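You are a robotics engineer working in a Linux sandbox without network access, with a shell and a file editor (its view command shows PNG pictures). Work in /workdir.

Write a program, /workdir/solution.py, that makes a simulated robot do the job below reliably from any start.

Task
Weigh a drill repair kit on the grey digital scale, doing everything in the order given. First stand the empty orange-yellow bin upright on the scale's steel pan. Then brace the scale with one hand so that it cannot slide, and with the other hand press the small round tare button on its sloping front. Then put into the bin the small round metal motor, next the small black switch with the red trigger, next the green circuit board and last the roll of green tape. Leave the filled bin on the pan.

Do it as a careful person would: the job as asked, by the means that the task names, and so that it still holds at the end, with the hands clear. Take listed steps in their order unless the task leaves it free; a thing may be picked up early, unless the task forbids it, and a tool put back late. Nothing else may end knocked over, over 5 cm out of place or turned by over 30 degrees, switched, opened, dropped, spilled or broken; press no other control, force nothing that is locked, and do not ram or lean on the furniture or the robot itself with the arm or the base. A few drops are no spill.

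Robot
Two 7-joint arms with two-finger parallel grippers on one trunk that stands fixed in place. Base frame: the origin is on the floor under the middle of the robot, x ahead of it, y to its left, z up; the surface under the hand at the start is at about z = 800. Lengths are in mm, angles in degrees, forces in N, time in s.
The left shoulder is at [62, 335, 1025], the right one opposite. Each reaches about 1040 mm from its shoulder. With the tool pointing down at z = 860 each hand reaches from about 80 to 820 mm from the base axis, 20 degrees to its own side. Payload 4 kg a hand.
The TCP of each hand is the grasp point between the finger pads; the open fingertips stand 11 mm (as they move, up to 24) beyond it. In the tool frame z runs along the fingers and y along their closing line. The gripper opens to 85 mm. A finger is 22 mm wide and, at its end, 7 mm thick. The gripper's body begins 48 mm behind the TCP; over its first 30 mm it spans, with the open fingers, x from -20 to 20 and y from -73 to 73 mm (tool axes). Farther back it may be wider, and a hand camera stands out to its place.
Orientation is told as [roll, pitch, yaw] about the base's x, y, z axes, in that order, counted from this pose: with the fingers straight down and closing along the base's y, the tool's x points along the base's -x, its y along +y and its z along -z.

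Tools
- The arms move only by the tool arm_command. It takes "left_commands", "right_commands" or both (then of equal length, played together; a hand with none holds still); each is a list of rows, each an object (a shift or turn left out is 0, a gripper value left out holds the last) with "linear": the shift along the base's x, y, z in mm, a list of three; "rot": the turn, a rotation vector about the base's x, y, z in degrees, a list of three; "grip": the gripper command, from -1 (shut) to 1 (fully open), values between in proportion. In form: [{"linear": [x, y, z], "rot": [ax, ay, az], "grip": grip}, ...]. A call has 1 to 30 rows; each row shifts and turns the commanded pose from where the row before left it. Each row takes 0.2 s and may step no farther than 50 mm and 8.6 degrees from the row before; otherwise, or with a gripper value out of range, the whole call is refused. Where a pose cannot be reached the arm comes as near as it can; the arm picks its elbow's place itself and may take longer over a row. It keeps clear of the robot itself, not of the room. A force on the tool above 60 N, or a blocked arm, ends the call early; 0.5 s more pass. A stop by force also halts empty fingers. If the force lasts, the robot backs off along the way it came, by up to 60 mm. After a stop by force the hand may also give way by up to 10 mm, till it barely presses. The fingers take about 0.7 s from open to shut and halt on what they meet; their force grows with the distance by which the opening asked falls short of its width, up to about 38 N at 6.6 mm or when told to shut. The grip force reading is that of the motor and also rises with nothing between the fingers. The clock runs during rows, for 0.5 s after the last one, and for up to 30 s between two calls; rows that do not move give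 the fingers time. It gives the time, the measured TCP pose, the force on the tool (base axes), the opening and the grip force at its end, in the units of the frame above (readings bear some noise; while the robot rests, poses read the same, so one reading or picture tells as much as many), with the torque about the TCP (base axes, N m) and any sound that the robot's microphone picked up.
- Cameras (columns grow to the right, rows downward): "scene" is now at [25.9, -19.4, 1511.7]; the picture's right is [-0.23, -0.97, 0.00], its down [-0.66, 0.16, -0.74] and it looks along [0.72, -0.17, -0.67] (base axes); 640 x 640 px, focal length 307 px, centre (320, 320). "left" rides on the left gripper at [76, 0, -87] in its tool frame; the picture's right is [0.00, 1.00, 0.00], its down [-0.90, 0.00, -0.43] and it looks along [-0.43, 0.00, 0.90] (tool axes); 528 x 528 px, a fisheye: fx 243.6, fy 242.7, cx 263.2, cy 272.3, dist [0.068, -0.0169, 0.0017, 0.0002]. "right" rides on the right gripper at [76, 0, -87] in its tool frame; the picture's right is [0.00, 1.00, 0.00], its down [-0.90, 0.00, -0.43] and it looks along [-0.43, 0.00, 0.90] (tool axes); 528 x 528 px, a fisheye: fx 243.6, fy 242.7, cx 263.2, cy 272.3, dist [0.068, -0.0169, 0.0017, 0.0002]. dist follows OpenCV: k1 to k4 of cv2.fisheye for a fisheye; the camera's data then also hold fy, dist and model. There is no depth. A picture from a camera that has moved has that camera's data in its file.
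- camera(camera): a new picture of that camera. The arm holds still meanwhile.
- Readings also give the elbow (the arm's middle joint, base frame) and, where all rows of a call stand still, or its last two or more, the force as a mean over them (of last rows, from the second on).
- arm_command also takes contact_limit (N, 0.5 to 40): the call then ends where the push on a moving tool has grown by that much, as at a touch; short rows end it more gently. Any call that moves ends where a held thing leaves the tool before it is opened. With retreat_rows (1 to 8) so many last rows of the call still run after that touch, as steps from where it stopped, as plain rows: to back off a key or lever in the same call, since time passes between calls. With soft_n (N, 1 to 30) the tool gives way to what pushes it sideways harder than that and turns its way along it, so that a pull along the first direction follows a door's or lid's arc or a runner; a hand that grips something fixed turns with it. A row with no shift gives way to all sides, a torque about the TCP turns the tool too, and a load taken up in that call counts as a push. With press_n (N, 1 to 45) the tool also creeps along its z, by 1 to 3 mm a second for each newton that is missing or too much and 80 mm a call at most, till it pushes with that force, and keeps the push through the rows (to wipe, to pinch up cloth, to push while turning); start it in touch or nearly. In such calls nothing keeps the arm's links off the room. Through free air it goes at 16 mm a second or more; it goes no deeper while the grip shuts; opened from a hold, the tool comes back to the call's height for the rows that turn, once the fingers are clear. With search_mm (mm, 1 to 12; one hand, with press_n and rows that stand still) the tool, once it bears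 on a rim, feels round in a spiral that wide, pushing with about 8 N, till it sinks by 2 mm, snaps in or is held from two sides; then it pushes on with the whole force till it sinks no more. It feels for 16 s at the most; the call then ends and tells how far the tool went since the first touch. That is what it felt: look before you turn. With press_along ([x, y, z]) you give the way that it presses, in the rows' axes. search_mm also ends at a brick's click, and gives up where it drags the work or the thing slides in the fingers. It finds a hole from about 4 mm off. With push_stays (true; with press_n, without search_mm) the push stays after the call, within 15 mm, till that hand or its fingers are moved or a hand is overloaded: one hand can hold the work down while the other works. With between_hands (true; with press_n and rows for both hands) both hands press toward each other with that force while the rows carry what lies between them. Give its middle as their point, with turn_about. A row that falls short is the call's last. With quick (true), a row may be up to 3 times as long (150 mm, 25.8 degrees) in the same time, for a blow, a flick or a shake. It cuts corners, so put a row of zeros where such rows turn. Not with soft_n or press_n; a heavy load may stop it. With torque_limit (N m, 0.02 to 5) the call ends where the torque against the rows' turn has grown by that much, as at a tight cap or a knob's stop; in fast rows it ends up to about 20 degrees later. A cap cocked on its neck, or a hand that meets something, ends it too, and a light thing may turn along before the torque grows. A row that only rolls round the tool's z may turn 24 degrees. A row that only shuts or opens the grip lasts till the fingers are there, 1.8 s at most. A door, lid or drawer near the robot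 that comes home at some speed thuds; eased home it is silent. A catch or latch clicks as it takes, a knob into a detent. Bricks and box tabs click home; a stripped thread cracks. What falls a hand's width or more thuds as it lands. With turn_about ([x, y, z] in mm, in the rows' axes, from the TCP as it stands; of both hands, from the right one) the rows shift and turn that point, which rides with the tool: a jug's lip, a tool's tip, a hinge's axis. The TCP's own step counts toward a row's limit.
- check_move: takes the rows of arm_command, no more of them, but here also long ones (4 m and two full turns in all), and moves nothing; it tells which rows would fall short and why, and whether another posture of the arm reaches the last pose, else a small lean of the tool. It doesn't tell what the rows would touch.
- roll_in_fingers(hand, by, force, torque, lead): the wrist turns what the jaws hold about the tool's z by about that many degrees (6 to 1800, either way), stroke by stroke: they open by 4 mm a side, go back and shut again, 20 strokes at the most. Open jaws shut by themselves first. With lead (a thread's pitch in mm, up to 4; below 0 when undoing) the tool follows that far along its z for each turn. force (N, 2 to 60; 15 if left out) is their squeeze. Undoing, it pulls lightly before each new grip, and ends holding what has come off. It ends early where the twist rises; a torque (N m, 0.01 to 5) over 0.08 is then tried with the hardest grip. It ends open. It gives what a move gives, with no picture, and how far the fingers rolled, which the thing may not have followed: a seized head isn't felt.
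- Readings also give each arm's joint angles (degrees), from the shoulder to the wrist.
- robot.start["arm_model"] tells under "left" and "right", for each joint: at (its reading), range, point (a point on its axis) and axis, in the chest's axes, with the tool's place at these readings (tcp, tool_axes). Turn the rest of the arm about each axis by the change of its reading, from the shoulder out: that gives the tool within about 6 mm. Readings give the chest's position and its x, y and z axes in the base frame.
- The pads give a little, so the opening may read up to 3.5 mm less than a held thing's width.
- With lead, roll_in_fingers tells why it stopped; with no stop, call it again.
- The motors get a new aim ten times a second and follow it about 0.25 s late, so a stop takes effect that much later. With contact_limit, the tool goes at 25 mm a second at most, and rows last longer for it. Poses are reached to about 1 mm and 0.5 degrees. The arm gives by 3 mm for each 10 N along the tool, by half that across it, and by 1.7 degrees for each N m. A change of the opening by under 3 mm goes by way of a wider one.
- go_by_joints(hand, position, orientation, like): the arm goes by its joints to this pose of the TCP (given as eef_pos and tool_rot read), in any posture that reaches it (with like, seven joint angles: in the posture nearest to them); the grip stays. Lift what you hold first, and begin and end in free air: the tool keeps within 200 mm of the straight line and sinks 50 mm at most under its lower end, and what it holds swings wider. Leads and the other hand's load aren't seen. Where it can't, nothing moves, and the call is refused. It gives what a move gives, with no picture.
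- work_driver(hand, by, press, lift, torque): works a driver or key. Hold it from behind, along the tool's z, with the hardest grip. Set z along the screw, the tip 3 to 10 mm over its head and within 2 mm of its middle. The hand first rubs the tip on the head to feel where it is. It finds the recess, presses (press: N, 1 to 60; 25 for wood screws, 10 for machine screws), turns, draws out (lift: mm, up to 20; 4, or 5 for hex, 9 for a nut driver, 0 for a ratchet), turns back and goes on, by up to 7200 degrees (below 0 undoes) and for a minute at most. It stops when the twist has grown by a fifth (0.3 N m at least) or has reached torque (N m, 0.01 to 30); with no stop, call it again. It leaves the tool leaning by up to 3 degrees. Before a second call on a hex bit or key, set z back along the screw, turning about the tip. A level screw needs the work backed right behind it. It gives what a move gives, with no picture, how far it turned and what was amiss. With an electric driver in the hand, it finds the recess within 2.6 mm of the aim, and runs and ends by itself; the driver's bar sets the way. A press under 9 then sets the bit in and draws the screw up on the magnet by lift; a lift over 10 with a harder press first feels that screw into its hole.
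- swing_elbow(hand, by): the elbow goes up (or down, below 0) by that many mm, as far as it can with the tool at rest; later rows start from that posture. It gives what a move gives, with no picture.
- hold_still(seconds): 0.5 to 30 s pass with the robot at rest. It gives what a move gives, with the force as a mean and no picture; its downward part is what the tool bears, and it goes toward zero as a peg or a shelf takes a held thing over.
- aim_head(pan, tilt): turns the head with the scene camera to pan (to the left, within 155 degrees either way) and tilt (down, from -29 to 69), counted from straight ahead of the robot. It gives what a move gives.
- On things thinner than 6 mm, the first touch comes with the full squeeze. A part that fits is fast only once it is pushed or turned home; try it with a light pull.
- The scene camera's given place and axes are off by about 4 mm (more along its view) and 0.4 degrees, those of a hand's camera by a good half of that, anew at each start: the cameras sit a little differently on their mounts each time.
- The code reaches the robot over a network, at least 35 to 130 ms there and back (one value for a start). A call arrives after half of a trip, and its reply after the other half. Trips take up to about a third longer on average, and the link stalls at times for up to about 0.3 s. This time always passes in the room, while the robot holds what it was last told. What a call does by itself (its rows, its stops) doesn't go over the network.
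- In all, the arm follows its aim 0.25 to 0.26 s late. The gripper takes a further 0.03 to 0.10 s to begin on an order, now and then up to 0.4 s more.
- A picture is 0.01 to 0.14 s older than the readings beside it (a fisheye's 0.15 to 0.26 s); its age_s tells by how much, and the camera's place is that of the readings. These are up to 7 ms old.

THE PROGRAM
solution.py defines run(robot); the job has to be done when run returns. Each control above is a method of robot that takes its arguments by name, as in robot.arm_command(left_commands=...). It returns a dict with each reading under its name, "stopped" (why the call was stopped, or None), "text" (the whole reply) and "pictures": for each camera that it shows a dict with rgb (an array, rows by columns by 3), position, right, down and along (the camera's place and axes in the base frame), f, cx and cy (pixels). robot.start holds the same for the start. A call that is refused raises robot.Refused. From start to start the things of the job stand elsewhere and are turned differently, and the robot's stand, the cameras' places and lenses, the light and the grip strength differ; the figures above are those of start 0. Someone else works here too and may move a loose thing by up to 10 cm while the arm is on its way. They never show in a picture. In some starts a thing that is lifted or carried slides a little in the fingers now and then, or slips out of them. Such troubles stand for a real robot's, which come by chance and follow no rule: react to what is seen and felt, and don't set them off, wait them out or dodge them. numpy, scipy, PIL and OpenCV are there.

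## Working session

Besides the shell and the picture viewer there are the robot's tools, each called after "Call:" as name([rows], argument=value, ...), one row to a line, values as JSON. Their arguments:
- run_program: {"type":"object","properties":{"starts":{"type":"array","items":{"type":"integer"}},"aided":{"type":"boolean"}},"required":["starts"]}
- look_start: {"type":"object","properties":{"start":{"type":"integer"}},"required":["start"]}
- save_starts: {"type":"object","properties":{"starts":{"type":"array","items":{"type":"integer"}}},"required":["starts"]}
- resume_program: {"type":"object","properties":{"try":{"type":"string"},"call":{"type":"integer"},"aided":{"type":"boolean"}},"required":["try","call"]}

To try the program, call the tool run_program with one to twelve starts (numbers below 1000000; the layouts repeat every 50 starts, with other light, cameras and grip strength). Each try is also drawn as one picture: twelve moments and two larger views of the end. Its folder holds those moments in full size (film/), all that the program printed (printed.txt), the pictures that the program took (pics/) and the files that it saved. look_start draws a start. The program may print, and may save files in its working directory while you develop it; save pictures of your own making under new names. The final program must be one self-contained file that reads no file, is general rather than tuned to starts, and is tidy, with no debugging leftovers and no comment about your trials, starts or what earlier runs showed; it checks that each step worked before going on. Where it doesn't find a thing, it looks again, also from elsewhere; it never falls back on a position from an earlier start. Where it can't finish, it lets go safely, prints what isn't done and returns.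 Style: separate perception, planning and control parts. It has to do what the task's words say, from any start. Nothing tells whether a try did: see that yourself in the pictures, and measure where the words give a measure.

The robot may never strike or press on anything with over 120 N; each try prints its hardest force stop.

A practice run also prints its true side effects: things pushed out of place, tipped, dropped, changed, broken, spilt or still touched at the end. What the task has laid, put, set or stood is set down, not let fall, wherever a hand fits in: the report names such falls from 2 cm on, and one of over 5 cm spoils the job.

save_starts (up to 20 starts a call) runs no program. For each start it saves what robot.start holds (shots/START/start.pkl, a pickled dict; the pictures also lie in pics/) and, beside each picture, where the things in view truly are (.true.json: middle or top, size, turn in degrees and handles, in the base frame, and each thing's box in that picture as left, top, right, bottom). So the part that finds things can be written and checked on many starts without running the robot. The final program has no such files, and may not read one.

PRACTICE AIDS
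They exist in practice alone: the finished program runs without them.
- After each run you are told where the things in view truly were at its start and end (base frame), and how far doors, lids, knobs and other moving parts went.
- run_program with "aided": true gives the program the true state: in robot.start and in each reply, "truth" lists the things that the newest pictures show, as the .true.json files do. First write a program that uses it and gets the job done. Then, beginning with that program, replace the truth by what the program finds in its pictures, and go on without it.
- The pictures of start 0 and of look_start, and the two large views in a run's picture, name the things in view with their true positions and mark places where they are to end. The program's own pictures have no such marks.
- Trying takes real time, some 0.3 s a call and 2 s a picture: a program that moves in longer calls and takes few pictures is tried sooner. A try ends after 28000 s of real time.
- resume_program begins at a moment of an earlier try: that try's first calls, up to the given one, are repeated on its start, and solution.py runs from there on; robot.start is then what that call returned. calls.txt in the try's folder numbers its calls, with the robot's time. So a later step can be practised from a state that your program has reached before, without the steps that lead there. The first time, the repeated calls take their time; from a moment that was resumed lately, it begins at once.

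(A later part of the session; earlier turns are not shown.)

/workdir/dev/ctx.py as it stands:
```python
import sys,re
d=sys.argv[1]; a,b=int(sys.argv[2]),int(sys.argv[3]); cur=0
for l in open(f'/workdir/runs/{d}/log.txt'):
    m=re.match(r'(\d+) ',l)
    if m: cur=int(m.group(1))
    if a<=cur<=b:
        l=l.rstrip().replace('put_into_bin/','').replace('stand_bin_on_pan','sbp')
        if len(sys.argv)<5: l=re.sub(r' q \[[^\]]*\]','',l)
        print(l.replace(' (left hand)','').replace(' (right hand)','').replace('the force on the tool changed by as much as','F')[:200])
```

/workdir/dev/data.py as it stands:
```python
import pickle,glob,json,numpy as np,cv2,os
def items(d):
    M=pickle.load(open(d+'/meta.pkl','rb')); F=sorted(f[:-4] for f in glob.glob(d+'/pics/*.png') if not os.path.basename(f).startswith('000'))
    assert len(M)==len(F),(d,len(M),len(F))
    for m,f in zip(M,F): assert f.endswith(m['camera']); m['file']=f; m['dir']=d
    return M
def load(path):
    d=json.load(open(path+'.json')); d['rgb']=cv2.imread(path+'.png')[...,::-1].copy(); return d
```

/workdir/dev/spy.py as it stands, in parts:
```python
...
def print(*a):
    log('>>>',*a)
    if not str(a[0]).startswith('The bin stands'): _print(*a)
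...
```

```bash
cd /workdir; head -c 29000 dev/p4_job.py
```

```text
# =====================================================================================
# The job: what is known of the bench, how things are handled, and the steps in their order
# =====================================================================================

ATTEMPTS = 8
HEAD_VIEWS = ((3.0, 45.0), (25.0, 50.0), (-25.0, 50.0))
LOOKOUTS = (("left", (480.0, 320.0)), ("right", (480.0, -300.0)), ("left", (520.0, 40.0)))
BENCH_MIDDLE, BENCH_RADIUS = np.array([560.0, 50.0, TABLE]), 680.0
BRACE_FORCE, BUTTON_FORCE = 15.0, 8.0

# What a hand carries: how it is held and where it was taken from.
Load = namedtuple("Load", "hold origin")


class Setback(Exception):
    """An attempt has failed; the step may be tried again."""


class Bench:
    """Where the scale and the resting things were last seen."""

    def __init__(self):
        self.scale = self.scale_from_head = None
        self.things, self.sightings, self.first_views = {}, [], {}
        self.missing, self.fallen = set(SHAPES), set()

    def note(self, thing):
        """Takes down a thing's place; what lies in the bin goes with it."""
        name = thing.shape.name
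        for part in self.contents() if name == "bin" else ():
            self.things[part.shape.name] = part.moved_with(self.things[name], thing)
        self.things[name] = thing
        self.missing.discard(name)
        self.sightings.append(thing)

    def take(self, name):
        self.missing.add(name)
        return self.things.pop(name)

    def lose(self, name):
        """Takes down that a thing has to be sought and may have tumbled."""
        self.missing.add(name)
        self.fallen.add(name)

    def shapes(self, name):
        return SHAPES[name] if name in self.fallen else SHAPES[name][:1]

    def neighbours(self, name):
        """The things on which this one cannot lie."""
        return [thing for key, thing in self.things.items()
                if key != name and (thing.on_bench() or "bin" not in (key, name))]

    def contents(self):
        """The parts that lie in the bin on the pan."""
        bin_ = self.things.get("bin")
        return [thing for name, thing in self.things.items()
                if name != "bin" and bin_ and not thing.on_bench() and covers(bin_, thing.at)]

    def low(self, but=()):
        return np.vstack([self.scale.prisms()] + [thing.prisms() for name, thing in self.things.items() if name not in but])

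    def tall(self):
        return back_of_bench(self.scale, self.sightings)

    def obstacles(self, but=()):
        return np.vstack([self.low(but), self.tall()])

    def seek(self, picture, name):
        """Looks for a thing all over the bench and the pan; tells whether it is seen.

        Clutter is easily taken for a tumbled thing, so on the bench that is sought only where something has changed.
        """
        shapes, share = (SHAPES[name], LENIENT) if picture.only_changes else (SHAPES[name][:1], 1.0)
        others, pan = self.neighbours(name), self.scale.at + PAN_HEIGHT * UP
        seen = best_of([find(picture, shapes, BENCH_MIDDLE, BENCH_RADIUS, self.scale, others, share),
                        find(picture, self.shapes(name), pan, 190.0, self.scale, others)], share)
        if seen:
            self.note(turned_least(seen, self.things.get(name, seen)))
            self.fallen |= {name} if picture.only_changes else set()
        return bool(seen)

    def review(self, picture, name):
        """Looks at a thing again, and at all that lies in it; gives how far it has moved."""
        before, share = self.things[name], LENIENT if name in self.fallen else 1.0
        seen = find_again(picture, before, self.shapes(name), self.scale, self.neighbours(name), share)
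        if seen is None:
            self.missing.add(name)
            raise Setback(f"the {name} is no longer where it was")
        self.note(seen)
        for part in self.contents() if name == "bin" else ():
            self.note(best_of([find_in_place(picture, part)]) or part)
        return distance_between(before, seen)

    def review_scale(self, picture):
        """Compares the scale in a picture of the head camera with the one before; tells whether it has clearly moved."""
        seen = find_scale_again(picture, self.scale_from_head, 120.0)
        moved = seen and seen.score > FOUND and distance_between(self.scale_from_head, seen) > 9
        if moved:
            self.scale, self.scale_from_head = self.scale.moved_with(self.scale_from_head, seen), seen
        return moved


class Handler:
    """Moves the hands among the things, searches, picks up and sets down, checking each move."""

    def __init__(self, arms, bench):
        self.arms, self.bench = arms, bench
        self.load, self.failed_poses = None, []

    def go(self, hand, goal):
        """Takes a hand, and what it holds, to a pose by a clear path."""
        loaded = self.load and self.load.hold.hand == hand
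        balls = hand_balls(self.arms.opening(hand))
        if loaded:
            balls = np.vstack([balls, load_balls(self.load.hold, self.load.origin.shape)])
        step = 28.0 if loaded else 40.0
        path = plan_path(hand, self.arms.pose(hand), goal, balls, self.bench.low(), self.bench.tall(), keep_low=loaded)
        there = self.arms.follow(hand, path, step)
        stopped = self.arms.reading["stopped"]
        self.check_load()
        if stopped:
            raise Setback(f"the {hand} arm has met something on its way")
        self.arms.raise_elbow(hand)
        there = there or self.arms.follow(hand, [goal], step)
        self.check_load()
        if not there:
            self.failed_poses.append((hand, goal))
            raise Setback(f"the {hand} arm falls short")

    def park(self, hands=HANDS):
        for hand in hands:
            if not self.arms.is_at(hand, home(hand), within=15.0):
                self.go(hand, home(hand))
                if np.abs(self.arms.read(hand, "joint angles") - posture(hand, home(hand))[0]).max() > 35:
                    self.arms.go_by_joints(hand, home(hand))

    def travel(self, hand, goal, opening):
        """Takes an empty hand to a pose, with the other one out of its way."""
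        self.park([other(hand)])
        if abs(self.arms.opening(hand) - opening) > 1.5:
            self.arms.set_opening(hand, opening)
        self.go(hand, goal)

    def views(self):
        """Pictures of the bench from one place after another."""
        for hand in HANDS:
            if self.bench.scale and not self.arms.is_at(hand, home(hand), within=15.0):
                yield self.arms.picture(hand)
        if self.bench.scale:
            self.park()
        for view in HEAD_VIEWS:
            self.arms.aim_head(*view)
            picture = self.arms.picture("scene")
            if self.bench.scale is None:
                self.bench.scale = self.bench.scale_from_head = find_scale(picture)
            if self.bench.scale:
                if self.bench.first_views.setdefault(view, picture) is not picture:
                    yield picture.changes_since(self.bench.first_views[view])
                yield picture
                yield from (self.arms.picture(hand) for hand in HANDS if view == HEAD_VIEWS[0])
        for hand, place in LOOKOUTS if self.bench.scale else ():
            self.travel(hand, ToolPose(np.array([*place, 1060.0]), 0.0, 20.0), FULL_OPENING)
            yield self.arms.picture(hand)

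    def locate(self, names):
        """Searches for those of the things whose place is not known."""
        missing = [name for name in names if name in self.bench.missing]
        for picture in self.views() if missing else ():
            missing = [name for name in missing if not self.bench.seek(picture, name)]
            if not missing:
                return
        if missing:
            raise Setback(f"the {' and the '.join(missing) if self.bench.scale else 'scale'} cannot be found")

    def holds_for(self, thing, but):
        """The ways to pick a thing up; those like one that has failed come last."""
        def penalty(hold):
            pose = raised(holding(hold, thing), HOVER)
            return 15.0 * sum(hand == hold.hand and np.linalg.norm(failed.at - pose.at) < 15
                              and abs(wrap(failed.heading - pose.heading)) < 20 for hand, failed in self.failed_poses)

        holds = possible_holds(thing, self.bench.obstacles(but))
        return sorted((hold._replace(cost=hold.cost + penalty(hold)) for hold in holds), key=lambda hold: hold.cost)

    def aim(self, name, hold, allowed):
        """The gripping pose by a new look at the thing, which must not have moved by more than is allowed."""
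        moved = self.bench.review(self.arms.picture(hold.hand), name)
        if moved > allowed:
            self.arms.wait(1.0)
            self.bench.review(self.arms.picture(hold.hand), name)
            raise Setback(f"the {name} is not where it was seen")
        return holding(hold, self.bench.things[name])

    def pick(self, name, hold):
        """Closes the fingers on a thing in the planned hold, looking again as the hand comes nearer."""
        hand, shape, fallen = hold.hand, self.bench.things[name].shape, name in self.bench.fallen
        self.travel(hand, raised(holding(hold, self.bench.things[name]), HOVER), hold.opening)
        pose = self.aim(name, hold, 25.0)
        near = HOVER if fallen else shape.bulk[0].high - hold.grip.tips + 14.0
        self.arms.follow(hand, [raised(pose, HOVER), raised(pose, near)], 25.0)
        pose = self.aim(name, hold, 9.0)
        if np.linalg.norm((self.arms.pose(hand).at - pose.at)[:2]) > 3:
            self.arms.follow(hand, [raised(pose, near)])
        self.arms.feel_toward(hand, pose.at, 5.0)
        if self.arms.is_at(hand, pose, within=7.0):
            self.arms.set_opening(hand, 0.0)
            if self.arms.grips(hand, hold.grip.width) or (fallen and shape is not BIN and self.arms.opening(hand) > 8):
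                self.load = Load(hold, self.bench.take(name))
                return
            self.arms.set_opening(hand, hold.opening)
        self.failed_poses.append((hand, raised(pose, HOVER)))
        self.bench.lose(name)
        raise Setback(f"the fingers have missed the {name}")

    def lift(self):
        self.arms.shift(self.load.hold.hand, 35.0 * UP, 12.0)
        self.check_load()

    def check_load(self):
        if self.load and self.arms.has_lost_load(self.load.hold.hand):
            (hold, origin), self.load = self.load, None
            self.arms.set_opening(hold.hand, hold.opening)
            self.bench.lose(origin.shape.name)
            raise Setback(f"the {origin.shape.name} has slipped out of the fingers")

    def hover(self, goal):
        self.go(self.load.hold.hand, raised(holding(self.load.hold, goal), HOVER))

    def set_down(self, goal, highest):
        """Lowers the load till it touches and lets go there; tells whether that was low enough over the goal."""
        hand, pose = self.load.hold.hand, holding(self.load.hold, goal)
        touched = self.arms.feel_toward(hand, pose.at - 14 * UP, 3.0)
        self.check_load()
        height = self.arms.pose(hand).at[2] - pose.at[2]
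        if touched and height < highest:
            self.release(goal)
            return True
        self.arms.shift(hand, max(HOVER - height, 20.0) * UP)
        self.check_load()
        return False

    def release(self, place):
        hand, self.load = self.load.hold.hand, None
        self.arms.set_opening(hand, self.arms.opening(hand) + (24.0 if place.shape is BIN else RELEASE_PLAY))
        self.arms.shift(hand, HOVER * UP)
        self.bench.note(place)

    def clear_hands(self):
        """Puts back what is carried and lifts the hands off whatever they are at."""
        if self.load:
            origin = self.load.origin
            self.hover(origin)
            if not self.set_down(origin, highest=HOVER):
                raise Setback(f"the {origin.shape.name} cannot be put back")
        for hand in HANDS:
            height = self.arms.pose(hand).at[2]
            if height < TABLE + 220:
                self.arms.shift(hand, HOVER * UP)


class Job:
    """The steps of the job. Each raises a Setback unless it has been seen or felt to work."""

    def __init__(self, robot):
        self.arms, self.bench = Arms(robot), Bench()
        self.handler = Handler(self.arms, self.bench)
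        self.untared_width = None

    def persist(self, step, *arguments):
        """Tries a step till it works; gives the last setback if it does not."""
        setback = None
        for _ in range(ATTEMPTS):
            try:
                if setback:
                    self.handler.clear_hands()
                return step(*arguments)
            except Setback as reason:
                setback = reason
                log("SETBACK", reason)
        return setback

    def survey(self):
        waiting = [hand for hand in HANDS if not (self.arms.is_at(hand, home(hand)) or self.arms.go_by_joints(hand, home(hand)))]
        if not all(self.arms.go_by_joints(hand, home(hand)) for hand in waiting):
            raise Setback("the arms cannot get out of the head camera's view")
        self.handler.locate(SHAPES)
        hand, pose = plan_scale_view(self.bench.scale)
        self.handler.travel(hand, pose, FULL_OPENING)
        seen = find_scale_again(self.arms.picture(hand), self.bench.scale, 30.0)
        self.bench.scale = seen or self.bench.scale

    def check_scale(self):
        self.arms.aim_head(*HEAD_VIEWS[0])
        return self.bench.review_scale(self.arms.picture("scene"))

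    def view_bin(self, hand):
        """Looks at the bin on the pan from close by; gives the picture and how far the bin has moved."""
        pose = self.arms.pose(hand)
        self.handler.go(hand, plan_bin_view(hand, self.bench.things["bin"], pose.heading, pose.tilt))
        picture = self.picture_past_load(hand)
        return picture, self.bench.review(picture, "bin")

    def picture_past_load(self, hand):
        picture, load = self.arms.picture(hand), self.handler.load
        if load:
            picture.hide(placed(load_balls(load.hold, load.origin.shape), self.arms.pose(hand)) + [0, 0, 12, 12])
        return picture

    def bin_overhangs(self, by=6.0):
        bin_ = self.bench.things["bin"]
        return bin_.on_bench() or pan_margin(self.bench.scale, bin_.at, bin_.yaw) < -by

    def stand_bin_on_pan(self):
        """Carries the bin onto the pan or, if it stands there over the edge, slides it wholly on."""
        self.handler.locate(["bin"])
        if self.bin_overhangs():
            self.check_scale()
        if not self.bin_overhangs():
            return
        bin_, scale = self.bench.things["bin"], self.bench.scale
        plan = plan_bin(bin_, self.handler.holds_for(bin_, ["bin"]), scale)
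        if plan is None:
            raise Setback("the bin is out of reach")
        hold, goal = plan
        self.handler.pick("bin", hold)
        if bin_.on_bench():
            self.handler.lift()
            self.handler.hover(goal)
            if self.check_scale():
                goal = goal.moved_with(scale, self.bench.scale)
                self.handler.hover(goal)
            if not self.handler.set_down(goal, highest=30.0):
                raise Setback("the bin does not come to rest on the pan")
        else:
            self.bench.note(self.handler.load.origin)
            self.arms.follow(hold.hand, [holding(hold, goal)], 6.0)
            self.handler.check_load()
            self.handler.release(goal)
        self.view_bin(hold.hand)
        if self.bin_overhangs():
            raise Setback("the bin is not wholly on the pan")

    def tare(self):
        self.handler.park()
        self.check_scale()
        self.stand_bin_on_pan()
        self.handler.park()
        scale = self.bench.scale
        self.untared_width = self.untared_width or display_width(self.arms.picture("scene"), scale)
        plan = plan_tare(scale, np.vstack([scale.prisms([PAN]), self.bench.things["bin"].prisms()]))
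        if plan is None:
            raise Setback("the tare button is out of reach")
        bracer, brace, press = plan
        presser, axis = other(bracer), turned(BUTTON_AXIS, scale.yaw)
        for hand in HANDS:
            self.arms.set_opening(hand, 0.0)
        self.handler.go(presser, press._replace(at=press.at - 60 * axis))
        brace = brace._replace(at=brace.at + self.button_offset(presser))
        self.handler.go(bracer, raised(brace, 40.0))
        if not (self.arms.feel_toward(bracer, brace.at - 15 * UP, 4.0) and self.arms.is_at(bracer, brace, within=12.0)
                and self.arms.push(bracer, -UP, BRACE_FORCE, 2.0, keep=True) > BRACE_FORCE / 2):
            raise Setback("the scale cannot be braced")
        button = press.at + self.button_offset(presser)
        self.arms.follow(presser, [press._replace(at=button - 22 * axis)], 20.0)
        clicks = self.arms.clicks
        if self.arms.force_along(bracer, -UP) > BRACE_FORCE / 2 and self.arms.feel_toward(presser, button + 12 * axis, 3.0):
            self.arms.push(presser, axis, BUTTON_FORCE, 1.4)
        self.arms.shift(presser, -50 * axis)
        self.arms.wait(1.5)
        self.arms.shift(bracer, 50 * UP)
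        self.handler.park()
        width = display_width(self.arms.picture("scene"), scale)
        if not (width < 0.85 * self.untared_width if width and self.untared_width else self.arms.clicks > clicks):
            raise Setback("the scale has not taken the tare")

    def button_offset(self, hand):
        offset = find_button(self.arms.picture(hand), self.bench.scale)
        if offset is None:
            raise Setback("the tare button is not where it was expected")
        return offset

    def plan_place(self, part, holds, blocked=()):
        """The hold and the place in the bin for a part, chosen so that the later parts fit in too; or None."""
        bench, bin_, name = self.bench, self.bench.things["bin"], part.shape.name
        fixed = np.vstack([bin_.prisms(bin_walls(42.0, 60.0)), bench.scale.prisms(MAST)]
                          + [thing.prisms() for thing in (*bench.contents(), *blocked)])
        spots = [Spots(part.shape, holds, bin_, fixed)]
        if not len(spots[0].cost):
            return None
        for index in range(PARTS.index(name) + 1, len(PARTS)):
            if PARTS[index] in bench.things:
                later, obstacles = bench.things[PARTS[index]], bench.obstacles(PARTS[:index + 1])
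                relay = plan_relay(later, possible_holds(later, obstacles), bin_, bench.scale, obstacles)
                spots.append(Spots(later.shape, possible_holds(relay[1] if relay else later, obstacles), bin_, fixed))
        return plan_packing([spot for spot in spots if len(spot.cost)], bin_)[0]

    def is_in_bin(self, name):
        return self.bench.things.get(name) in self.bench.contents()

    def put_into_bin(self, name):
        self.handler.locate(["bin"])
        over_bin = any(covers(self.bench.things["bin"], self.arms.pose(hand).at, 80.0) for hand in HANDS)
        if name not in self.bench.things and over_bin and self.look_in_bin(name):
            return
        self.handler.locate([name])
        if not self.is_in_bin(name):
            self.carry_to_bin(name)
        if not self.look_in_bin(name):
            raise Setback(f"the {name} is not seen in the bin")

    def carry_to_bin(self, name):
        self.stand_bin_on_pan()
        part = self.bench.things[name]
        relay = plan_relay(part, self.handler.holds_for(part, [name]), self.bench.things["bin"], self.bench.scale,
                           self.bench.obstacles([name]))
        if relay:
            self.move_on_bench(name, *relay)
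            part = self.bench.things[name]
        plan = self.plan_place(part, self.handler.holds_for(part, [name]))
        if plan is None:
            raise Setback(f"no hand can take the {name} to the bin")
        hold, goal = plan
        self.handler.pick(name, hold)
        self.handler.lift()
        self.lay_in_bin(hold, goal)

    def move_on_bench(self, name, hold, place):
        self.handler.pick(name, hold)
        self.handler.lift()
        self.handler.hover(place)
        if not self.handler.set_down(place, highest=18.0):
            raise Setback(f"the {name} does not come to rest on the bench")
        self.bench.review(self.arms.picture(hold.hand), name)

    def lay_in_bin(self, hold, goal):
        """Takes the load to its place in the bin, or to another if the bin is moved or the place is blocked."""
        hand, blocked, moved = hold.hand, [], np.inf
        for _ in range(ATTEMPTS):
            self.handler.hover(goal)
            if moved < 12 or stands_still(self.picture_past_load(hand), self.bench.things["bin"]):
                if self.handler.set_down(goal, highest=26.0 if blocked else 14.0):
                    return
                blocked.append(goal)
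            moved = self.view_bin(hand)[1]
            blocked = blocked if moved < 12 else []
            plan = None if self.bin_overhangs(by=30.0) else self.plan_place(goal, [hold], blocked)
            if plan is None:
                break
            goal = plan[1]
        raise Setback(f"there is no place for the {goal.shape.name} in the bin")

    def look_in_bin(self, name):
        """Whether the nearer hand sees a part in the bin from close by."""
        hand = min(HANDS, key=lambda hand: np.linalg.norm(self.arms.pose(hand).at - self.bench.things["bin"].at))
        self.handler.park([other(hand)])
        picture = self.view_bin(hand)[0]
        bin_, others = self.bench.things["bin"], [thing for thing in self.bench.contents() if thing.shape.name != name]
        seen = best_of([find_in_place(picture, self.bench.take(name))]) if self.is_in_bin(name) else None
        patch = None if seen else find_newcomer(picture, bin_, others)
        if patch is not None:
            seen = find(picture, SHAPES[name], patch, 40.0, self.bench.scale, others, LENIENT) or Thing(SHAPES[name][0], patch, 0.0)
        if seen:
            self.bench.note(seen)
        return self.is_in_bin(name)

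    def finish(self):
        """Leaves the filled bin wholly on the pan, with the hands clear."""
        self.stand_bin_on_pan()
        self.handler.park()
        if self.bench.review(self.arms.picture("scene"), "bin") > 35:
            raise Setback("the bin has been moved")


def run(robot):
    job = Job(robot)
    steps = ([("find the scale, the bin and the parts", job.survey), ("stand the bin on the pan", job.stand_bin_on_pan),
              ("tare the scale", job.tare)] + [(f"put the {name} into the bin", job.put_into_bin, name) for name in PARTS]
             + [("leave the filled bin wholly on the pan", job.finish)])
    for index, (_, step, *arguments) in enumerate(steps):
        try:
            trouble = job.persist(step, *arguments)
        except robot.Refused as refusal:
            trouble = refusal
        if trouble:
            if job.bench.scale:
                job.persist(job.handler.clear_hands)
                job.persist(job.handler.park)
            print(f"Stopped because {trouble}. Not done: " + "; ".join(step[0] for step in steps[index:]) + ".")
            return
    print("The bin stands on the tared scale with the motor, the switch, the board and the tape in it.")
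```

```bash
cd /workdir; tail -c +29001 dev/p4_job.py
```

```text
(no output)
```

```bash
cd /workdir; ls runs | tail -12; ls runs/012_start34; cat runs/012_start34/printed.txt; grep -n "drop motor" runs/012_start34/log.txt
```

```text
010_start31
010_start37
011_start24
011_start33
011_start36
011_start41
011_start46
011_start48
012_start11
012_start15
012_start34
012_start7
calls.txt
film
film.png
log.txt
meta.pkl
pics
printed.txt
solution.py
17 the bin has slipped out of the fingers
28 the bin has slipped out of the fingers
38 the fingers have missed the bin
  drop bin 0.48 hand [-118 -246  180] -> [-247 -230   25] t 0
54 the bin has slipped out of the fingers
  drop motor 0.61 hand [-100  143  204] -> [-219  165   19] t 90
108 the motor has slipped out of the fingers
  drop switch 0.36 hand [-361  356   64] -> [-394  358    9] t 0
126 the switch has slipped out of the fingers
  drop board 0.71 hand [-115  -81  226] -> [-253 -142    9] t 0
158 the board has slipped out of the fingers
  drop tape 0.82 hand [ -7  59 207] -> [-43 115 136] t 90
191 the tape has slipped out of the fingers
137:>>>   drop motor 0.61 hand [-100  143  204] -> [-219  165   19] t 90
```

```bash
cd /workdir; for s in 7 11 15; do echo == $s; cat runs/012_start$s/printed.txt; done
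```

```text
== 7
15 the bin is not where it was seen
  drop bin 0.75 hand [ -52 -137  201] -> [-34 -82 130] t 0
31 the bin has slipped out of the fingers
  drop motor 0.83 hand [-14  73 249] -> [-27  71 136] t 0
81 the motor has slipped out of the fingers
  drop switch 0.91 hand [  4 -37 226] -> [  7 -19 117] t 0
99 the switch has slipped out of the fingers
112 the board has slipped out of the fingers
119 the fingers have missed the board
  drop board 0.61 hand [-183 -112  188] -> [-244 -193   12] t 175
149 the board has slipped out of the fingers
169 the board cannot be found
187 the board cannot be found
205 the board cannot be found
220 the board is no longer where it was
234 the board is no longer where it was
Stopped because the board is no longer where it was. Not done: put the board into the bin; put the tape into the bin; leave the filled bin wholly on the pan.
== 11
  drop bin 0.52 hand [-174 -287  180] -> [-260 -198   38] t 7
23 the bin has slipped out of the fingers
  drop motor 0.84 hand [ -5  68 249] -> [-25  78 136] t 0
78 the motor has slipped out of the fingers
  drop switch 0.65 hand [ -74 -160  172] -> [ -69 -223    9] t 180
95 the switch has slipped out of the fingers
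112 the right arm falls short
114 the right arm falls short
116 the right arm falls short
118 the right arm falls short
120 the right arm falls short
122 the right arm falls short
124 the right arm falls short
126 the right arm falls short
128 the right arm falls short
130 the right arm falls short
132 the right arm falls short
135 the switch cannot be put back
137 the right arm falls short
Stopped because the right arm falls short. Not done: put the switch into the bin; put the board into the bin; put the tape into the bin; leave the filled bin wholly on the pan.
== 15
  drop bin 0.78 hand [-54  50 178] -> [-63 -50 130] t 0
  drop motor 0.81 hand [ -3  75 249] -> [-44  75 127] t 90
61 the motor has slipped out of the fingers
  drop switch 0.7 hand [-123   10  211] -> [-264   39    9] t 0
78 the switch has slipped out of the fingers
  drop board 0.83 hand [-38   3 213] -> [-47 -36 127] t 17
113 the board has slipped out of the fingers
  drop tape 0.95 hand [ -5  36 222] -> [  2  26 117] t 0
130 the tape has slipped out of the fingers
```

```bash
cd /workdir; python3 dev/ctx.py 012_start34 100 118; echo; python3 dev/ctx.py 012_start11 94 118 q
```

```text
100 carry_to_bin/pick/feel_toward L t 213.1 [351.0, 325.7, 852.1] [0, 27, -103] F [1.2, -0.4, 0.1] op 62.0
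101 carry_to_bin/pick/set_opening L t 214.8 [351.0, 325.7, 852.2] [0, 27, -103] F [0.2, 0.1, 0.0] op 38.0
102 carry_to_bin/lift/shift L t 216.1 [350.3, 326.2, 887.8] [0, 27, -103] F [-0.1, 0.3, 0.0] op 28.0
103 carry_to_bin/lay_in_bin/hover/_dropping_go/go/follow/cut L t 220.4 [665.7, 117.3, 1004.0] [0, 27, -162] F [0.1, -0.8, 0.5] op 48.4
104 carry_to_bin/lay_in_bin/hover/_dropping_go/go/follow/cut/wait R t 222.0 [329.6, -369.5, 1201.5] [0, 15, -165] F [0.5, -0.4, 0.3] op 0.1
105 carry_to_bin/lay_in_bin/hover/_dropping_go/go/follow/cut/set_opening L t 223.3 [665.6, 117.3, 1004.1] [0, 27, -162] F [0.4, -1.0, -0.4] op 0.0
106 carry_to_bin/lay_in_bin/hover/_dropping_go/go/follow/cut/wait R t 224.9 [329.6, -369.5, 1201.5] [0, 15, -165] F [-0.2, -0.3, -0.6] op 0.1
107 carry_to_bin/lay_in_bin/hover/_dropping_go/go/follow/cut PIC left  motor:[551, 158, 819] y-88.0 t90
>>>   drop motor 0.61 hand [-100  143  204] -> [-219  165   19] t 90
108 carry_to_bin/lay_in_bin/hover/_dropping_go/go/check_load/set_opening L t 226.5 [665.6, 117.3, 1004.1] [0, 27, -162] F [0.2, -0.5, -0.1] op 61.9
SETBACK the motor has slipped out of the fingers
109 clear_hands/shift L t 228.1 [664.4, 116.8, 1094.2] [0, 27, -162] F [-0.4, -0.3, -0.6] op 61.9
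110 look_in_bin/view_bin/_dropping_go/go/follow L t 230.2 [638.7, -76.6, 1047.8] [0, 27, -162] F [-0.7, 0.9, -0.5] op 61.9
111 look_in_bin/view_bin PIC left
      note bin 0 [729. -48. 905.] -98 s0.66 err [0.  1.7] -179 t0
      note motor 0 [724. -63. 908.] 0 s0.00 err [ 172.8 -221.5] 88 t90
112 carry_to_bin/pick/travel/set_opening L t 242.9 [638.2, -76.2, 1048.2] [0, 27, -162] F [-0.6, 0.1, -0.1] op 65.8
113 carry_to_bin/pick/travel/_dropping_go/go/follow L t 246.9 [260.2, 345.6, 920.0] [0, -20, -158] F [-0.5, 0.4, -0.5] op 65.8
114 carry_to_bin/pick/travel/_dropping_go/go/raise_elbow L t 249.4 [260.9, 345.4, 920.1] [0, -20, -158] F [1.2, -0.4, 1.0] op 65.8
115 carry_to_bin/pick/aim PIC left
      note switch 0 [245. 336. 800.] -157 s0.64 err [-0.6  0.9] -1 t1
116 carry_to_bin/pick/follow L t 251.2 [249.8, 338.6, 859.2] [0, -20, -157] F [0.1, -0.3, 0.5] op 65.8
117 carry_to_bin/pick/aim PIC left
      note switch 0 [245. 335. 800.] -155 s0.64 err [-1.4  0.1] 1 t1
118 carry_to_bin/pick/feel_toward L t 254.0 [250.6, 336.8, 828.6] [0, -20, -157] F [-0.8, 0.3, -1.4] op 65.8

94 carry_to_bin/lay_in_bin/hover/_dropping_go/go/follow/cut PIC left  switch:[779, -145, 809] y92.0 t180
>>>   drop switch 0.65 hand [ -74 -160  172] -> [ -69 -223    9] t 180
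95 carry_to_bin/lay_in_bin/hover/_dropping_go/go/check_load/set_opening L t 220.2 [774.8, -81.9, 972.4] [0, 34, 128] F [0.1, -0.5, 0.3] op 66.5 q [27, 58, 11, 37, -30, 58, 39]
SETBACK the switch has slipped out of the fingers
96 clear_hands/shift L t 221.9 [774.7, -80.1, 1062.9] [0, 34, 128] F [-0.4, -0.6, -0.2] op 66.5 q [25, 60, 12, 14, -28, 77, 30]
97 look_in_bin/view_bin/_dropping_go/go/follow L t 224.9 [757.0, 179.6, 1047.7] [0, 34, 127] F [0.5, 0.3, -0.4] op 66.5 q [5, 41, 9, 55, -36, 66, 63]
98 look_in_bin/view_bin PIC left
      note bin 0 [828.  93. 905.] -91 s0.77 err [-0.1  2.3] -180 t0
      note motor 0 [827. 157. 908.] 25 s0.70 err [0.7 0.5] 110 t0
99 locate/views PIC left
100 locate/views/park/_dropping_go/go/follow L t 229.7 [332.6, 368.8, 1201.4] [0, 15, 165] F [0.1, 0.0, 0.9] op 66.5 q [6, -16, 15, 92, -2, 89, 24]
101 locate/views PIC scene
      note switch 1 [ 772. -156.  800.] 92 s0.62 err [ -7.2 -10.8] 0 t180
102 carry_to_bin/pick/travel/set_opening R t 241.6 [330.0, -367.7, 1200.6] [0, 15, -165] F [-0.1, -0.8, -1.2] op 66.2 q [-15, -15, 2, 92, -7, 90, 30]
103 carry_to_bin/pick/travel/_dropping_go/go/follow R t 245.9 [773.5, -176.1, 916.8] [0, 55, -88] F [-1.0, 0.2, -0.2] op 66.2 q [-9, 81, -16, 9, -38, 97, 95]
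104 carry_to_bin/pick/aim PIC right
      note switch 1 [ 782. -145.  800.] 93 s0.55 err [2.8 0.1] 1 t180
105 carry_to_bin/pick/follow R t 249.0 [775.6, -172.0, 917.2] [0, 55, -87] F [0.3, -0.7, 0.7] op 66.2 q [-8, 84, -16, 2, -39, 100, 92]  right hand out of reach, approached as far as the arm can: row 1
106 carry_to_bin/pick/aim PIC right
      note switch 1 [ 782. -144.  800.] 93 s0.56 err [2.8 0.9] 1 t180
107 carry_to_bin/pick/follow R t 252.5 [776.0, -166.5, 914.8] [1, 55, -87] F [-0.2, 0.0, -0.8] op 66.2 q [-8, 83, -16, 5, -39, 98, 94]  right hand out of reach, approached as far as the arm can: row 2
108 carry_to_bin/pick/feel_toward R t 258.6 [781.2, -161.6, 824.8] [1, 55, -87] F [0.7, 1.1, -1.0] op 66.2 q [-7, 91, 1, 1, -55, 96, 98]
109 carry_to_bin/pick/set_opening R t 260.5 [781.3, -161.8, 825.3] [1, 55, -87] F [0.9, 0.9, 0.2] op 41.9 q [-7, 91, 1, 1, -55, 96, 98]
110 carry_to_bin/lift/shift R t 262.1 [781.9, -160.6, 860.2] [1, 55, -87] F [0.2, -0.2, -0.4] op 41.9 q [-7, 88, 6, 2, -61, 97, 96]
111 carry_to_bin/lay_in_bin/hover/_dropping_go/go/follow R t 264.7 [780.9, -160.1, 891.1] [1, 55, -87] F [0.6, -0.2, -1.2] op 41.9 q [-6, 86, 20, 2, -75, 99, 94]  right hand out of reach, approached a
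112 carry_to_bin/lay_in_bin/hover/_dropping_go/go/follow R t 266.7 [812.6, -104.1, 917.1] [2, 44, -99] F [-1.7, -1.3, -1.5] op 41.9 q [6, 70, 24, 25, -66, 82, 89] stopped in row 8: the arm was blocked
SETBACK the right arm falls short
113 clear_hands/hover/_dropping_go/go/follow R t 268.5 [803.5, -118.6, 966.2] [0, 48, -96] F [1.1, -0.2, 0.3] op 41.9 q [-1, 77, 22, 2, -69, 94, 79]  right hand out of reach, approached as far as the 
114 clear_hands/hover/_dropping_go/go/follow R t 269.8 [796.3, -134.0, 948.7] [0, 50, -93] F [-0.3, 1.5, -1.2] op 41.9 q [-3, 79, 22, 2, -72, 96, 83]  right hand out of reach, approached as far as the
SETBACK the right arm falls short
115 clear_hands/hover/_dropping_go/go/follow R t 271.4 [795.1, -134.7, 960.1] [0, 50, -93] F [1.3, -0.3, -0.2] op 41.9 q [-3, 78, 22, 4, -72, 96, 84]  right hand out of reach, approached as far as the
116 clear_hands/hover/_dropping_go/go/follow R t 273.7 [784.6, -150.3, 934.4] [1, 53, -89] F [0.7, 0.8, -0.2] op 41.9 q [-5, 81, 29, 2, -83, 99, 88]  right hand out of reach, approached as far as the 
SETBACK the right arm falls short
117 clear_hands/hover/_dropping_go/go/follow R t 275.1 [782.5, -150.7, 948.9] [0, 53, -89] F [0.0, 0.7, 0.0] op 41.9 q [-5, 80, 32, 2, -86, 100, 87]  right hand out of reach, approached as far as the 
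118 clear_hands/hover/_dropping_go/go/follow R t 276.5 [781.6, -153.5, 939.8] [0, 54, -89] F [-0.4, 0.2, -0.4] op 41.9 q [-5, 81, 33, 2, -87, 100, 88]  right hand out of reach, approached as far as th
SETBACK the right arm falls short
```

```bash
cd /workdir; grep -H "left the tool\|slipped" runs/*/log.txt | grep -v "^runs/010" | grep -v SETBACK | sed 's/ q \[[^]]*\]//' | cut -c1-260; cat dev/mont.py; ls runs/012_start34/pics | head -60 | tr '\n' ' '
```

```text
runs/008_start5/log.txt:115 put_into_bin/carry_and_set/shift L t 187.4 [392.9, 435.8, 850.0] [0, 20, -92] F [-0.8, 0.6, -0.1] op 0.0 stopped in row 3 (left hand): the held thing left the tool; the commanded pose is now the 
runs/009_start10/log.txt:62 put_into_bin/lay_in_bin/go/follow R t 153.1 [680.1, 45.9, 999.8] [0, 27, -152] F [0.5, -1.0, -0.1] op 0.2 stopped in row 17 (right hand): the held thing left the tool; the commanded pose is now th heard: thud
runs/012_start7/log.txt:111 put_into_bin/carry_to_bin/lift/shift L t 247.9 [327.4, -309.7, 869.2] [0, 34, 178] F [0.3, 0.3, -0.1] op 0.0 stopped in row 3 (left hand): the held thing left the tool; the commanded pose is now the 
import sys,cv2,numpy as np,glob,pickle
sys.path.insert(0,'/workdir/dev')
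import data
def mont(ims,cols,size,labels=None):
    ims=[cv2.resize(i,(size,size),interpolation=cv2.INTER_AREA if i.shape[0]>size else cv2.INTER_CUBIC) for i in ims]
    if labels:
        for i,l in zip(ims,labels): cv2.putText(i,l,(3,13),0,0.42,(0,0,0),3); cv2.putText(i,l,(3,13),0,0.42,(0,255,255),1)
    while len(ims)%cols: ims.append(np.zeros_like(ims[0]))
    return np.vstack([np.hstack(ims[i:i+cols]) for i in range(0,len(ims),cols)])
if __name__=='__main__':
    d=sys.argv[1]; cols=int(sys.argv[2]); size=int(sys.argv[3]); M={m['n']:m for m in data.items(d)}
    ms=[M[int(n)] for n in sys.argv[4:]]
    cv2.imwrite('/workdir/dev/m0.png',mont([cv2.imread(m['file']+'.png') for m in ms],cols,size,[f"{m['n']} {m['tag'][-24:]}" for m in ms]))
000_left.json 000_left.png 000_right.json 000_right.png 000_scene.json 000_scene.png 006_scene.json 006_scene.png 009_left.json 009_left.png 010_scene.json 010_scene.png 015_right.json 015_right.png 018_right.json 018_right.png 025_right.json 025_right.png 026_scene.json 026_scene.png 028_right.json 028_right.png 030_right.json 030_right.png 038_right.json 038_right.png 039_scene.json 039_scene.png 041_right.json 041_right.png 043_right.json 043_right.png 049_right.json 049_right.png 050_scene.json 050_scene.png 052_right.json 052_right.png 054_right.json 054_right.png 064_right.json 064_right.png 068_right.json 068_right.png 070_scene.json 070_scene.png 071_scene.json 071_scene.png 073_right.json 073_right.png 075_right.json 075_right.png 082_scene.json 082_scene.png 088_right.json 088_right.png 092_scene.json 092_scene.png 093_scene.json 093_scene.png 
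```

```bash
cd /workdir; cat dev/data.py; python3 dev/mont.py runs/012_start34 2 528 111 107; python3 dev/ctx.py 012_start34 12 42 | cut -c1-170
```

```text
import pickle,glob,json,numpy as np,cv2,os
def items(d):
    M=pickle.load(open(d+'/meta.pkl','rb')); F=sorted(f[:-4] for f in glob.glob(d+'/pics/*.png') if not os.path.basename(f).startswith('000'))
    assert len(M)==len(F),(d,len(M),len(F))
    for m,f in zip(M,F): assert f.endswith(m['camera']); m['file']=f; m['dir']=d
    return M
def load(path):
    d=json.load(open(path+'.json')); d['rgb']=cv2.imread(path+'.png')[...,::-1].copy(); return d
12 sbp/pick/follow R t 39.3 [566.1, -456.9, 892.1] [0, 10, -157] F [-0.5, 0.3, 0.8] op 26.6
13 sbp/pick/aim PIC right
      note bin 0 [ 527. -366.  800.] -67 s0.68 err [2.1 0.2] 180 t0
14 sbp/pick/feel_toward R t 42.9 [564.8, -456.1, 847.7] [0, 10, -157] F [0.4, -1.2, 1.0] op 26.6
15 sbp/pick/set_opening R t 44.4 [565.0, -456.0, 847.8] [0, 10, -157] F [-0.1, -0.3, -0.1] op 3.2
16 sbp/lift/shift R t 45.6 [565.5, -457.5, 883.1] [0, 10, -157] F [0.5, 0.3, 0.1] op 0.0
17 sbp/lift/check_load/set_opening R t 46.8 [566.5, -457.2, 883.2] [0, 10, -157] F [-0.3, 0.2, -0.6] op 27.1
SETBACK the bin has slipped out of the fingers
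18 clear_hands/shift R t 48.6 [564.6, -455.0, 973.5] [0, 10, -157] F [-0.3, 0.4, -0.7] op 27.1
19 sbp/locate/views PIC right  bin:[526, -368, 825] y113.0 t0
      note bin 0 [ 528. -366.  800.] -67 s0.68 err [1.7 1.5] 180 t0
20 sbp/check_scale PIC scene
21 sbp/pick/travel/_dropping_go/go/follow R t 52.7 [565.2, -458.6, 937.3] [0, 10, -157] F [0.1, 0.7, -0.5] op 27.1
22 sbp/pick/aim PIC right
      note bin 0 [ 528. -366.  800.] -67 s0.69 err [1.7 1.5] 180 t0
23 sbp/pick/follow R t 54.4 [564.6, -457.4, 937.8] [0, 10, -157] F [-1.2, -0.1, -0.2] op 27.1
24 sbp/pick/aim PIC right
      note bin 0 [ 528. -366.  800.] -67 s0.68 err [1.7 1.5] 180 t0
25 sbp/pick/feel_toward R t 60.9 [563.9, -458.1, 847.5] [0, 10, -157] F [0.3, -0.1, 0.3] op 27.1
26 sbp/pick/set_opening R t 62.1 [563.9, -458.0, 847.5] [0, 10, -157] F [-0.9, -0.1, -0.5] op 2.8
27 sbp/lift/shift R t 63.4 [564.3, -458.5, 884.6] [0, 10, -157] F [-0.3, 0.1, 0.6] op 0.0
28 sbp/lift/check_load/set_opening R t 64.4 [564.2, -458.2, 883.4] [0, 10, -157] F [-1.4, -0.3, -0.4] op 26.5
SETBACK the bin has slipped out of the fingers
29 clear_hands/shift R t 66.0 [563.9, -458.3, 972.4] [0, 10, -157] F [0.6, -0.2, 0.0] op 26.5
30 sbp/locate/views PIC right  bin:[526, -370, 825] y113.0 t0
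      note bin 0 [ 528. -369.  800.] -66 s0.69 err [1.7 1.2] -179 t0
31 sbp/check_scale PIC scene
32 sbp/pick/travel/_dropping_go/go/follow R t 70.3 [566.3, -460.3, 937.6] [0, 10, -156] F [-0.5, -0.1, -0.3] op 26.5
33 sbp/pick/aim PIC right
      note bin 0 [ 528. -369.  800.] -67 s0.68 err [1.7 1.2] 180 t0
34 sbp/pick/follow R t 71.9 [565.1, -459.8, 938.4] [0, 10, -157] F [0.6, -0.4, 0.8] op 26.5
35 sbp/pick/aim PIC right
      note bin 0 [ 528. -369.  800.] -66 s0.67 err [1.7 1.2] -179 t0
36 sbp/pick/feel_toward R t 78.2 [564.7, -458.9, 847.9] [0, 10, -157] F [0.8, 0.9, -0.2] op 26.5
37 sbp/pick/set_opening R t 79.4 [565.8, -459.0, 847.8] [0, 10, -157] F [0.6, 0.6, -0.3] op 0.0
38 sbp/pick/set_opening R t 80.7 [565.8, -459.1, 847.8] [0, 10, -157] F [0.1, -0.1, 0.6] op 26.9
SETBACK the fingers have missed the bin
39 clear_hands/shift R t 82.3 [563.4, -459.6, 938.1] [0, 10, -157] F [0.4, -0.3, 0.1] op 26.9
40 sbp/locate/views PIC right  bin:[453, -342, 825] y113.0 t0
      note bin 0 [ 451. -339.  800.] -66 s0.68 err [-1.8  3.3] -179 t0
41 sbp/check_scale PIC scene
42 sbp/pick/travel/_dropping_go/go/follow R t 86.8 [489.6, -428.9, 937.6] [0, 10, -157] F [0.6, 0.4, 0.7] op 26.9
```

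View /workdir/dev/m0.png

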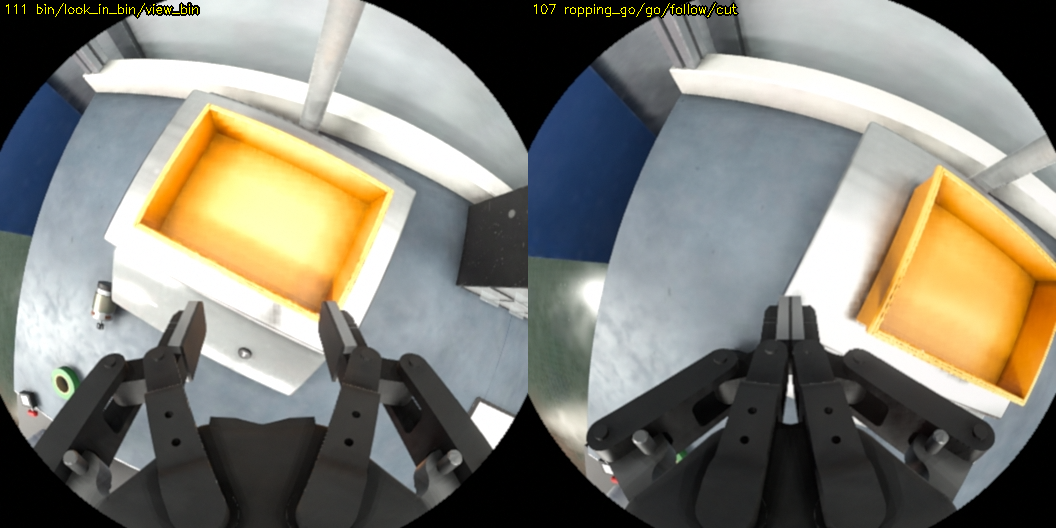

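```bash
cd /workdir; sed -n 14,18p runs/012_start34/calls.txt | cut -c1-300; for d in runs/011* runs/012* runs/009*; do echo $d $(grep -E "^[0-9]+ (stand_bin_on_pan)/(pick/set_opening|lift/shift|shift|hover|set_down/feel|set_down/spy)" $d/log.txt | sed -E 's/.* op ([0-9.]+).*/\1/' | tr '\n' ' '); done; python3 - <<'E'
import pickle
M=pickle.load(open('/workdir/runs/012_start34/meta.pkl','rb'))
for m in M[2:14]:
    r=m['reading']; print(m['n'],m['tag'],r['right_opening'],r['right_torque'],r['right_grip_force'],r['right_ft_force'])
E
```

```text
14 42.9 s arm_command
15 44.4 s arm_command
16 45.6 s arm_command
17 46.8 s arm_command
18 48.6 s arm_command
runs/011_start24 2.7 2.7 2.7 2.8 2.8 2.8 2.6 2.6 2.6 3.1 3.0 3.0 3.0 3.0 3.0 2.8 2.8 2.8 3.2 3.0 3.0 2.7 2.7 2.7
runs/011_start33 2.6 3.0 3.0 3.0
runs/011_start36 2.7 2.7 2.7
runs/011_start41 3.0 3.1 3.1
runs/011_start46 2.8 2.8 3.2
runs/011_start48 3.0 3.0 3.0
runs/012_start11 3.0 3.0 42.7 42.7 0.0 0.0 22 stand_bin_on_pan/hover/_dropping_go/go/follow/cut PIC right bin:[589, -118, 838] y125.0 t7 26.9 3.8 2.7 2.7
runs/012_start15 2.7 2.7 42.7 85.3 3.1 85.3 20 stand_bin_on_pan/hover/_dropping_go/go/follow/cut PIC left bin:[826, 78, 930] y76.0 t0 3.1
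runs/012_start34 3.2 0.0 2.8 0.0 0.0 26.9 2.6 2.6 42.7 42.7 0.0 0.0 53 stand_bin_on_pan/hover/_dropping_go/go/follow/cut PIC right bin:[462, -228, 825] y135.0 t0 27.1 2.9 2.9 2.9
runs/012_start7 2.7 2.7 43.0 43.0 0.0 0.0 30 stand_bin_on_pan/hover/_dropping_go/go/follow/cut PIC right bin:[668, -6, 930] y69.0 t0 26.7 2.7
runs/009_start10 2.7 2.7 2.7
runs/009_start2 2.6 2.6 2.6
runs/009_start21 2.7 2.7 2.7
runs/009_start8 2.9 2.9 2.9
7 stand_bin_on_pan/check_scale 85.2 [-0.02, 0.01, -0.01] 0.2 [0.7, 0.5, 0.9]
11 stand_bin_on_pan/pick/aim 26.6 [0.0, 0.04, 0.02] 0.0 [-0.4, -0.3, 0.8]
13 stand_bin_on_pan/pick/aim 26.6 [-0.01, -0.01, 0.02] 0.0 [-0.5, 0.3, 0.8]
19 stand_bin_on_pan/locate/views 27.1 [0.05, 0.03, 0.02] 0.1 [-0.3, 0.4, -0.7]
20 stand_bin_on_pan/check_scale 27.1 [0.05, 0.03, 0.02] 0.1 [-0.3, 0.4, -0.7]
22 stand_bin_on_pan/pick/aim 27.1 [0.03, 0.03, -0.02] 0.1 [0.1, 0.7, -0.5]
24 stand_bin_on_pan/pick/aim 27.1 [-0.02, -0.01, 0.0] 0.0 [-1.2, -0.1, -0.2]
30 stand_bin_on_pan/locate/views 26.5 [0.03, 0.03, 0.01] 0.1 [0.6, -0.2, 0.0]
31 stand_bin_on_pan/check_scale 26.5 [0.03, 0.03, 0.01] 0.1 [0.6, -0.2, 0.0]
33 stand_bin_on_pan/pick/aim 26.5 [0.02, -0.01, 0.01] 0.0 [-0.5, -0.1, -0.3]
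35 stand_bin_on_pan/pick/aim 26.5 [0.05, 0.01, -0.01] 0.0 [0.6, -0.4, 0.8]
40 stand_bin_on_pan/locate/views 26.9 [0.04, -0.03, -0.01] 0.1 [0.4, -0.3, 0.1]
```

```bash
cd /workdir; python3 dev/ctx.py 012_start34 43 68 | cut -c1-190; ls runs/012_start34/film
```

```text
43 sbp/pick/aim PIC right
      note bin 0 [ 456. -341.  800.] -66 s0.67 err [2.7 1. ] -179 t0
44 sbp/pick/follow R t 88.5 [494.3, -432.4, 937.4] [0, 10, -157] F [-0.2, 0.0, 0.8] op 26.9
45 sbp/pick/aim PIC right
      note bin 0 [ 455. -341.  800.] -66 s0.67 err [1.6 1. ] -179 t0
46 sbp/pick/feel_toward R t 94.9 [491.8, -432.6, 848.6] [0, 10, -157] F [0.6, 0.2, -0.3] op 26.9
47 sbp/pick/set_opening R t 96.2 [492.2, -432.6, 848.9] [0, 10, -157] F [-0.9, 0.3, -0.6] op 2.6
48 sbp/lift/shift R t 97.4 [492.0, -432.9, 885.1] [0, 10, -157] F [-0.4, -0.4, -2.2] op 2.6
49 sbp/hover/_dropping_go/go/follow/cut R t 100.0 [587.0, -264.4, 980.0] [0, 10, -180] F [0.3, -1.3, 0.4] op 42.7
50 sbp/hover/_dropping_go/go/follow/cut/wait R t 101.6 [586.5, -264.3, 980.3] [0, 10, -180] F [0.5, -0.2, -0.6] op 42.7
51 sbp/hover/_dropping_go/go/follow/cut/set_opening R t 102.8 [586.3, -264.2, 980.4] [0, 10, -180] F [-0.2, -0.3, 0.0] op 0.0
52 sbp/hover/_dropping_go/go/follow/cut/wait R t 104.5 [586.3, -264.2, 980.4] [0, 10, -180] F [-0.1, 0.6, 0.2] op 0.0
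53 sbp/hover/_dropping_go/go/follow/cut PIC right  bin:[462, -228, 825] y135.0 t0
>>>   drop bin 0.48 hand [-118 -246  180] -> [-247 -230   25] t 0
54 sbp/hover/_dropping_go/go/check_load/set_opening R t 105.8 [586.3, -264.2, 980.4] [0, 10, -180] F [0.0, 0.3, -0.5] op 27.1
SETBACK the bin has slipped out of the fingers
55 clear_hands/shift R t 107.4 [583.7, -263.2, 1070.5] [0, 10, -180] F [0.4, -0.3, 0.0] op 27.1
56 sbp/locate/views PIC right
57 sbp/locate/views/park/_dropping_go/go/follow R t 110.9 [330.4, -373.4, 1197.6] [0, 15, -165] F [1.0, 0.3, -0.5] op 27.1
58 sbp/locate/views PIC scene
      note bin 0 [ 465. -217.  800.] -46 s0.78 err [ 2.8 11.1] 179 t0
59 sbp/check_scale PIC scene
60 sbp/pick/travel/_dropping_go/go/follow R t 116.7 [531.8, -285.5, 937.3] [0, 10, -136] F [-0.1, 0.2, 1.0] op 27.1
61 sbp/pick/aim PIC right
      note bin 0 [ 464. -226.  800.] -45 s0.69 err [1.7 2. ] 180 t0
62 sbp/pick/follow R t 118.3 [531.7, -297.4, 939.0] [0, 10, -135] F [-1.0, -0.2, 0.1] op 27.1
63 sbp/pick/aim PIC right
      note bin 0 [ 464. -227.  800.] -46 s0.67 err [1.7 0.9] 179 t0
64 sbp/pick/feel_toward R t 124.7 [531.0, -300.7, 848.4] [0, 10, -135] F [0.2, 0.5, -0.8] op 27.1
65 sbp/pick/set_opening R t 125.9 [531.3, -300.6, 848.4] [0, 10, -135] F [-0.7, 0.5, -0.4] op 2.9
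66 sbp/lift/shift R t 127.1 [530.3, -299.7, 884.7] [0, 10, -135] F [-0.2, -0.5, -1.4] op 2.9
67 sbp/hover/_dropping_go/go/follow R t 130.7 [712.1, -147.3, 1041.9] [0, 10, 171] F [0.1, -0.2, -0.7] op 2.9
68 sbp/check_scale PIC scene  bin:[728, -50, 1019] y81.0 t0
00_0s.png
01_27s.png
02_50s.png
03_78s.png
04_106s.png
05_126s.png
06_151s.png
07_188s.png
08_243s.png
09_320s.png
10_415s.png
11_461s.png
```

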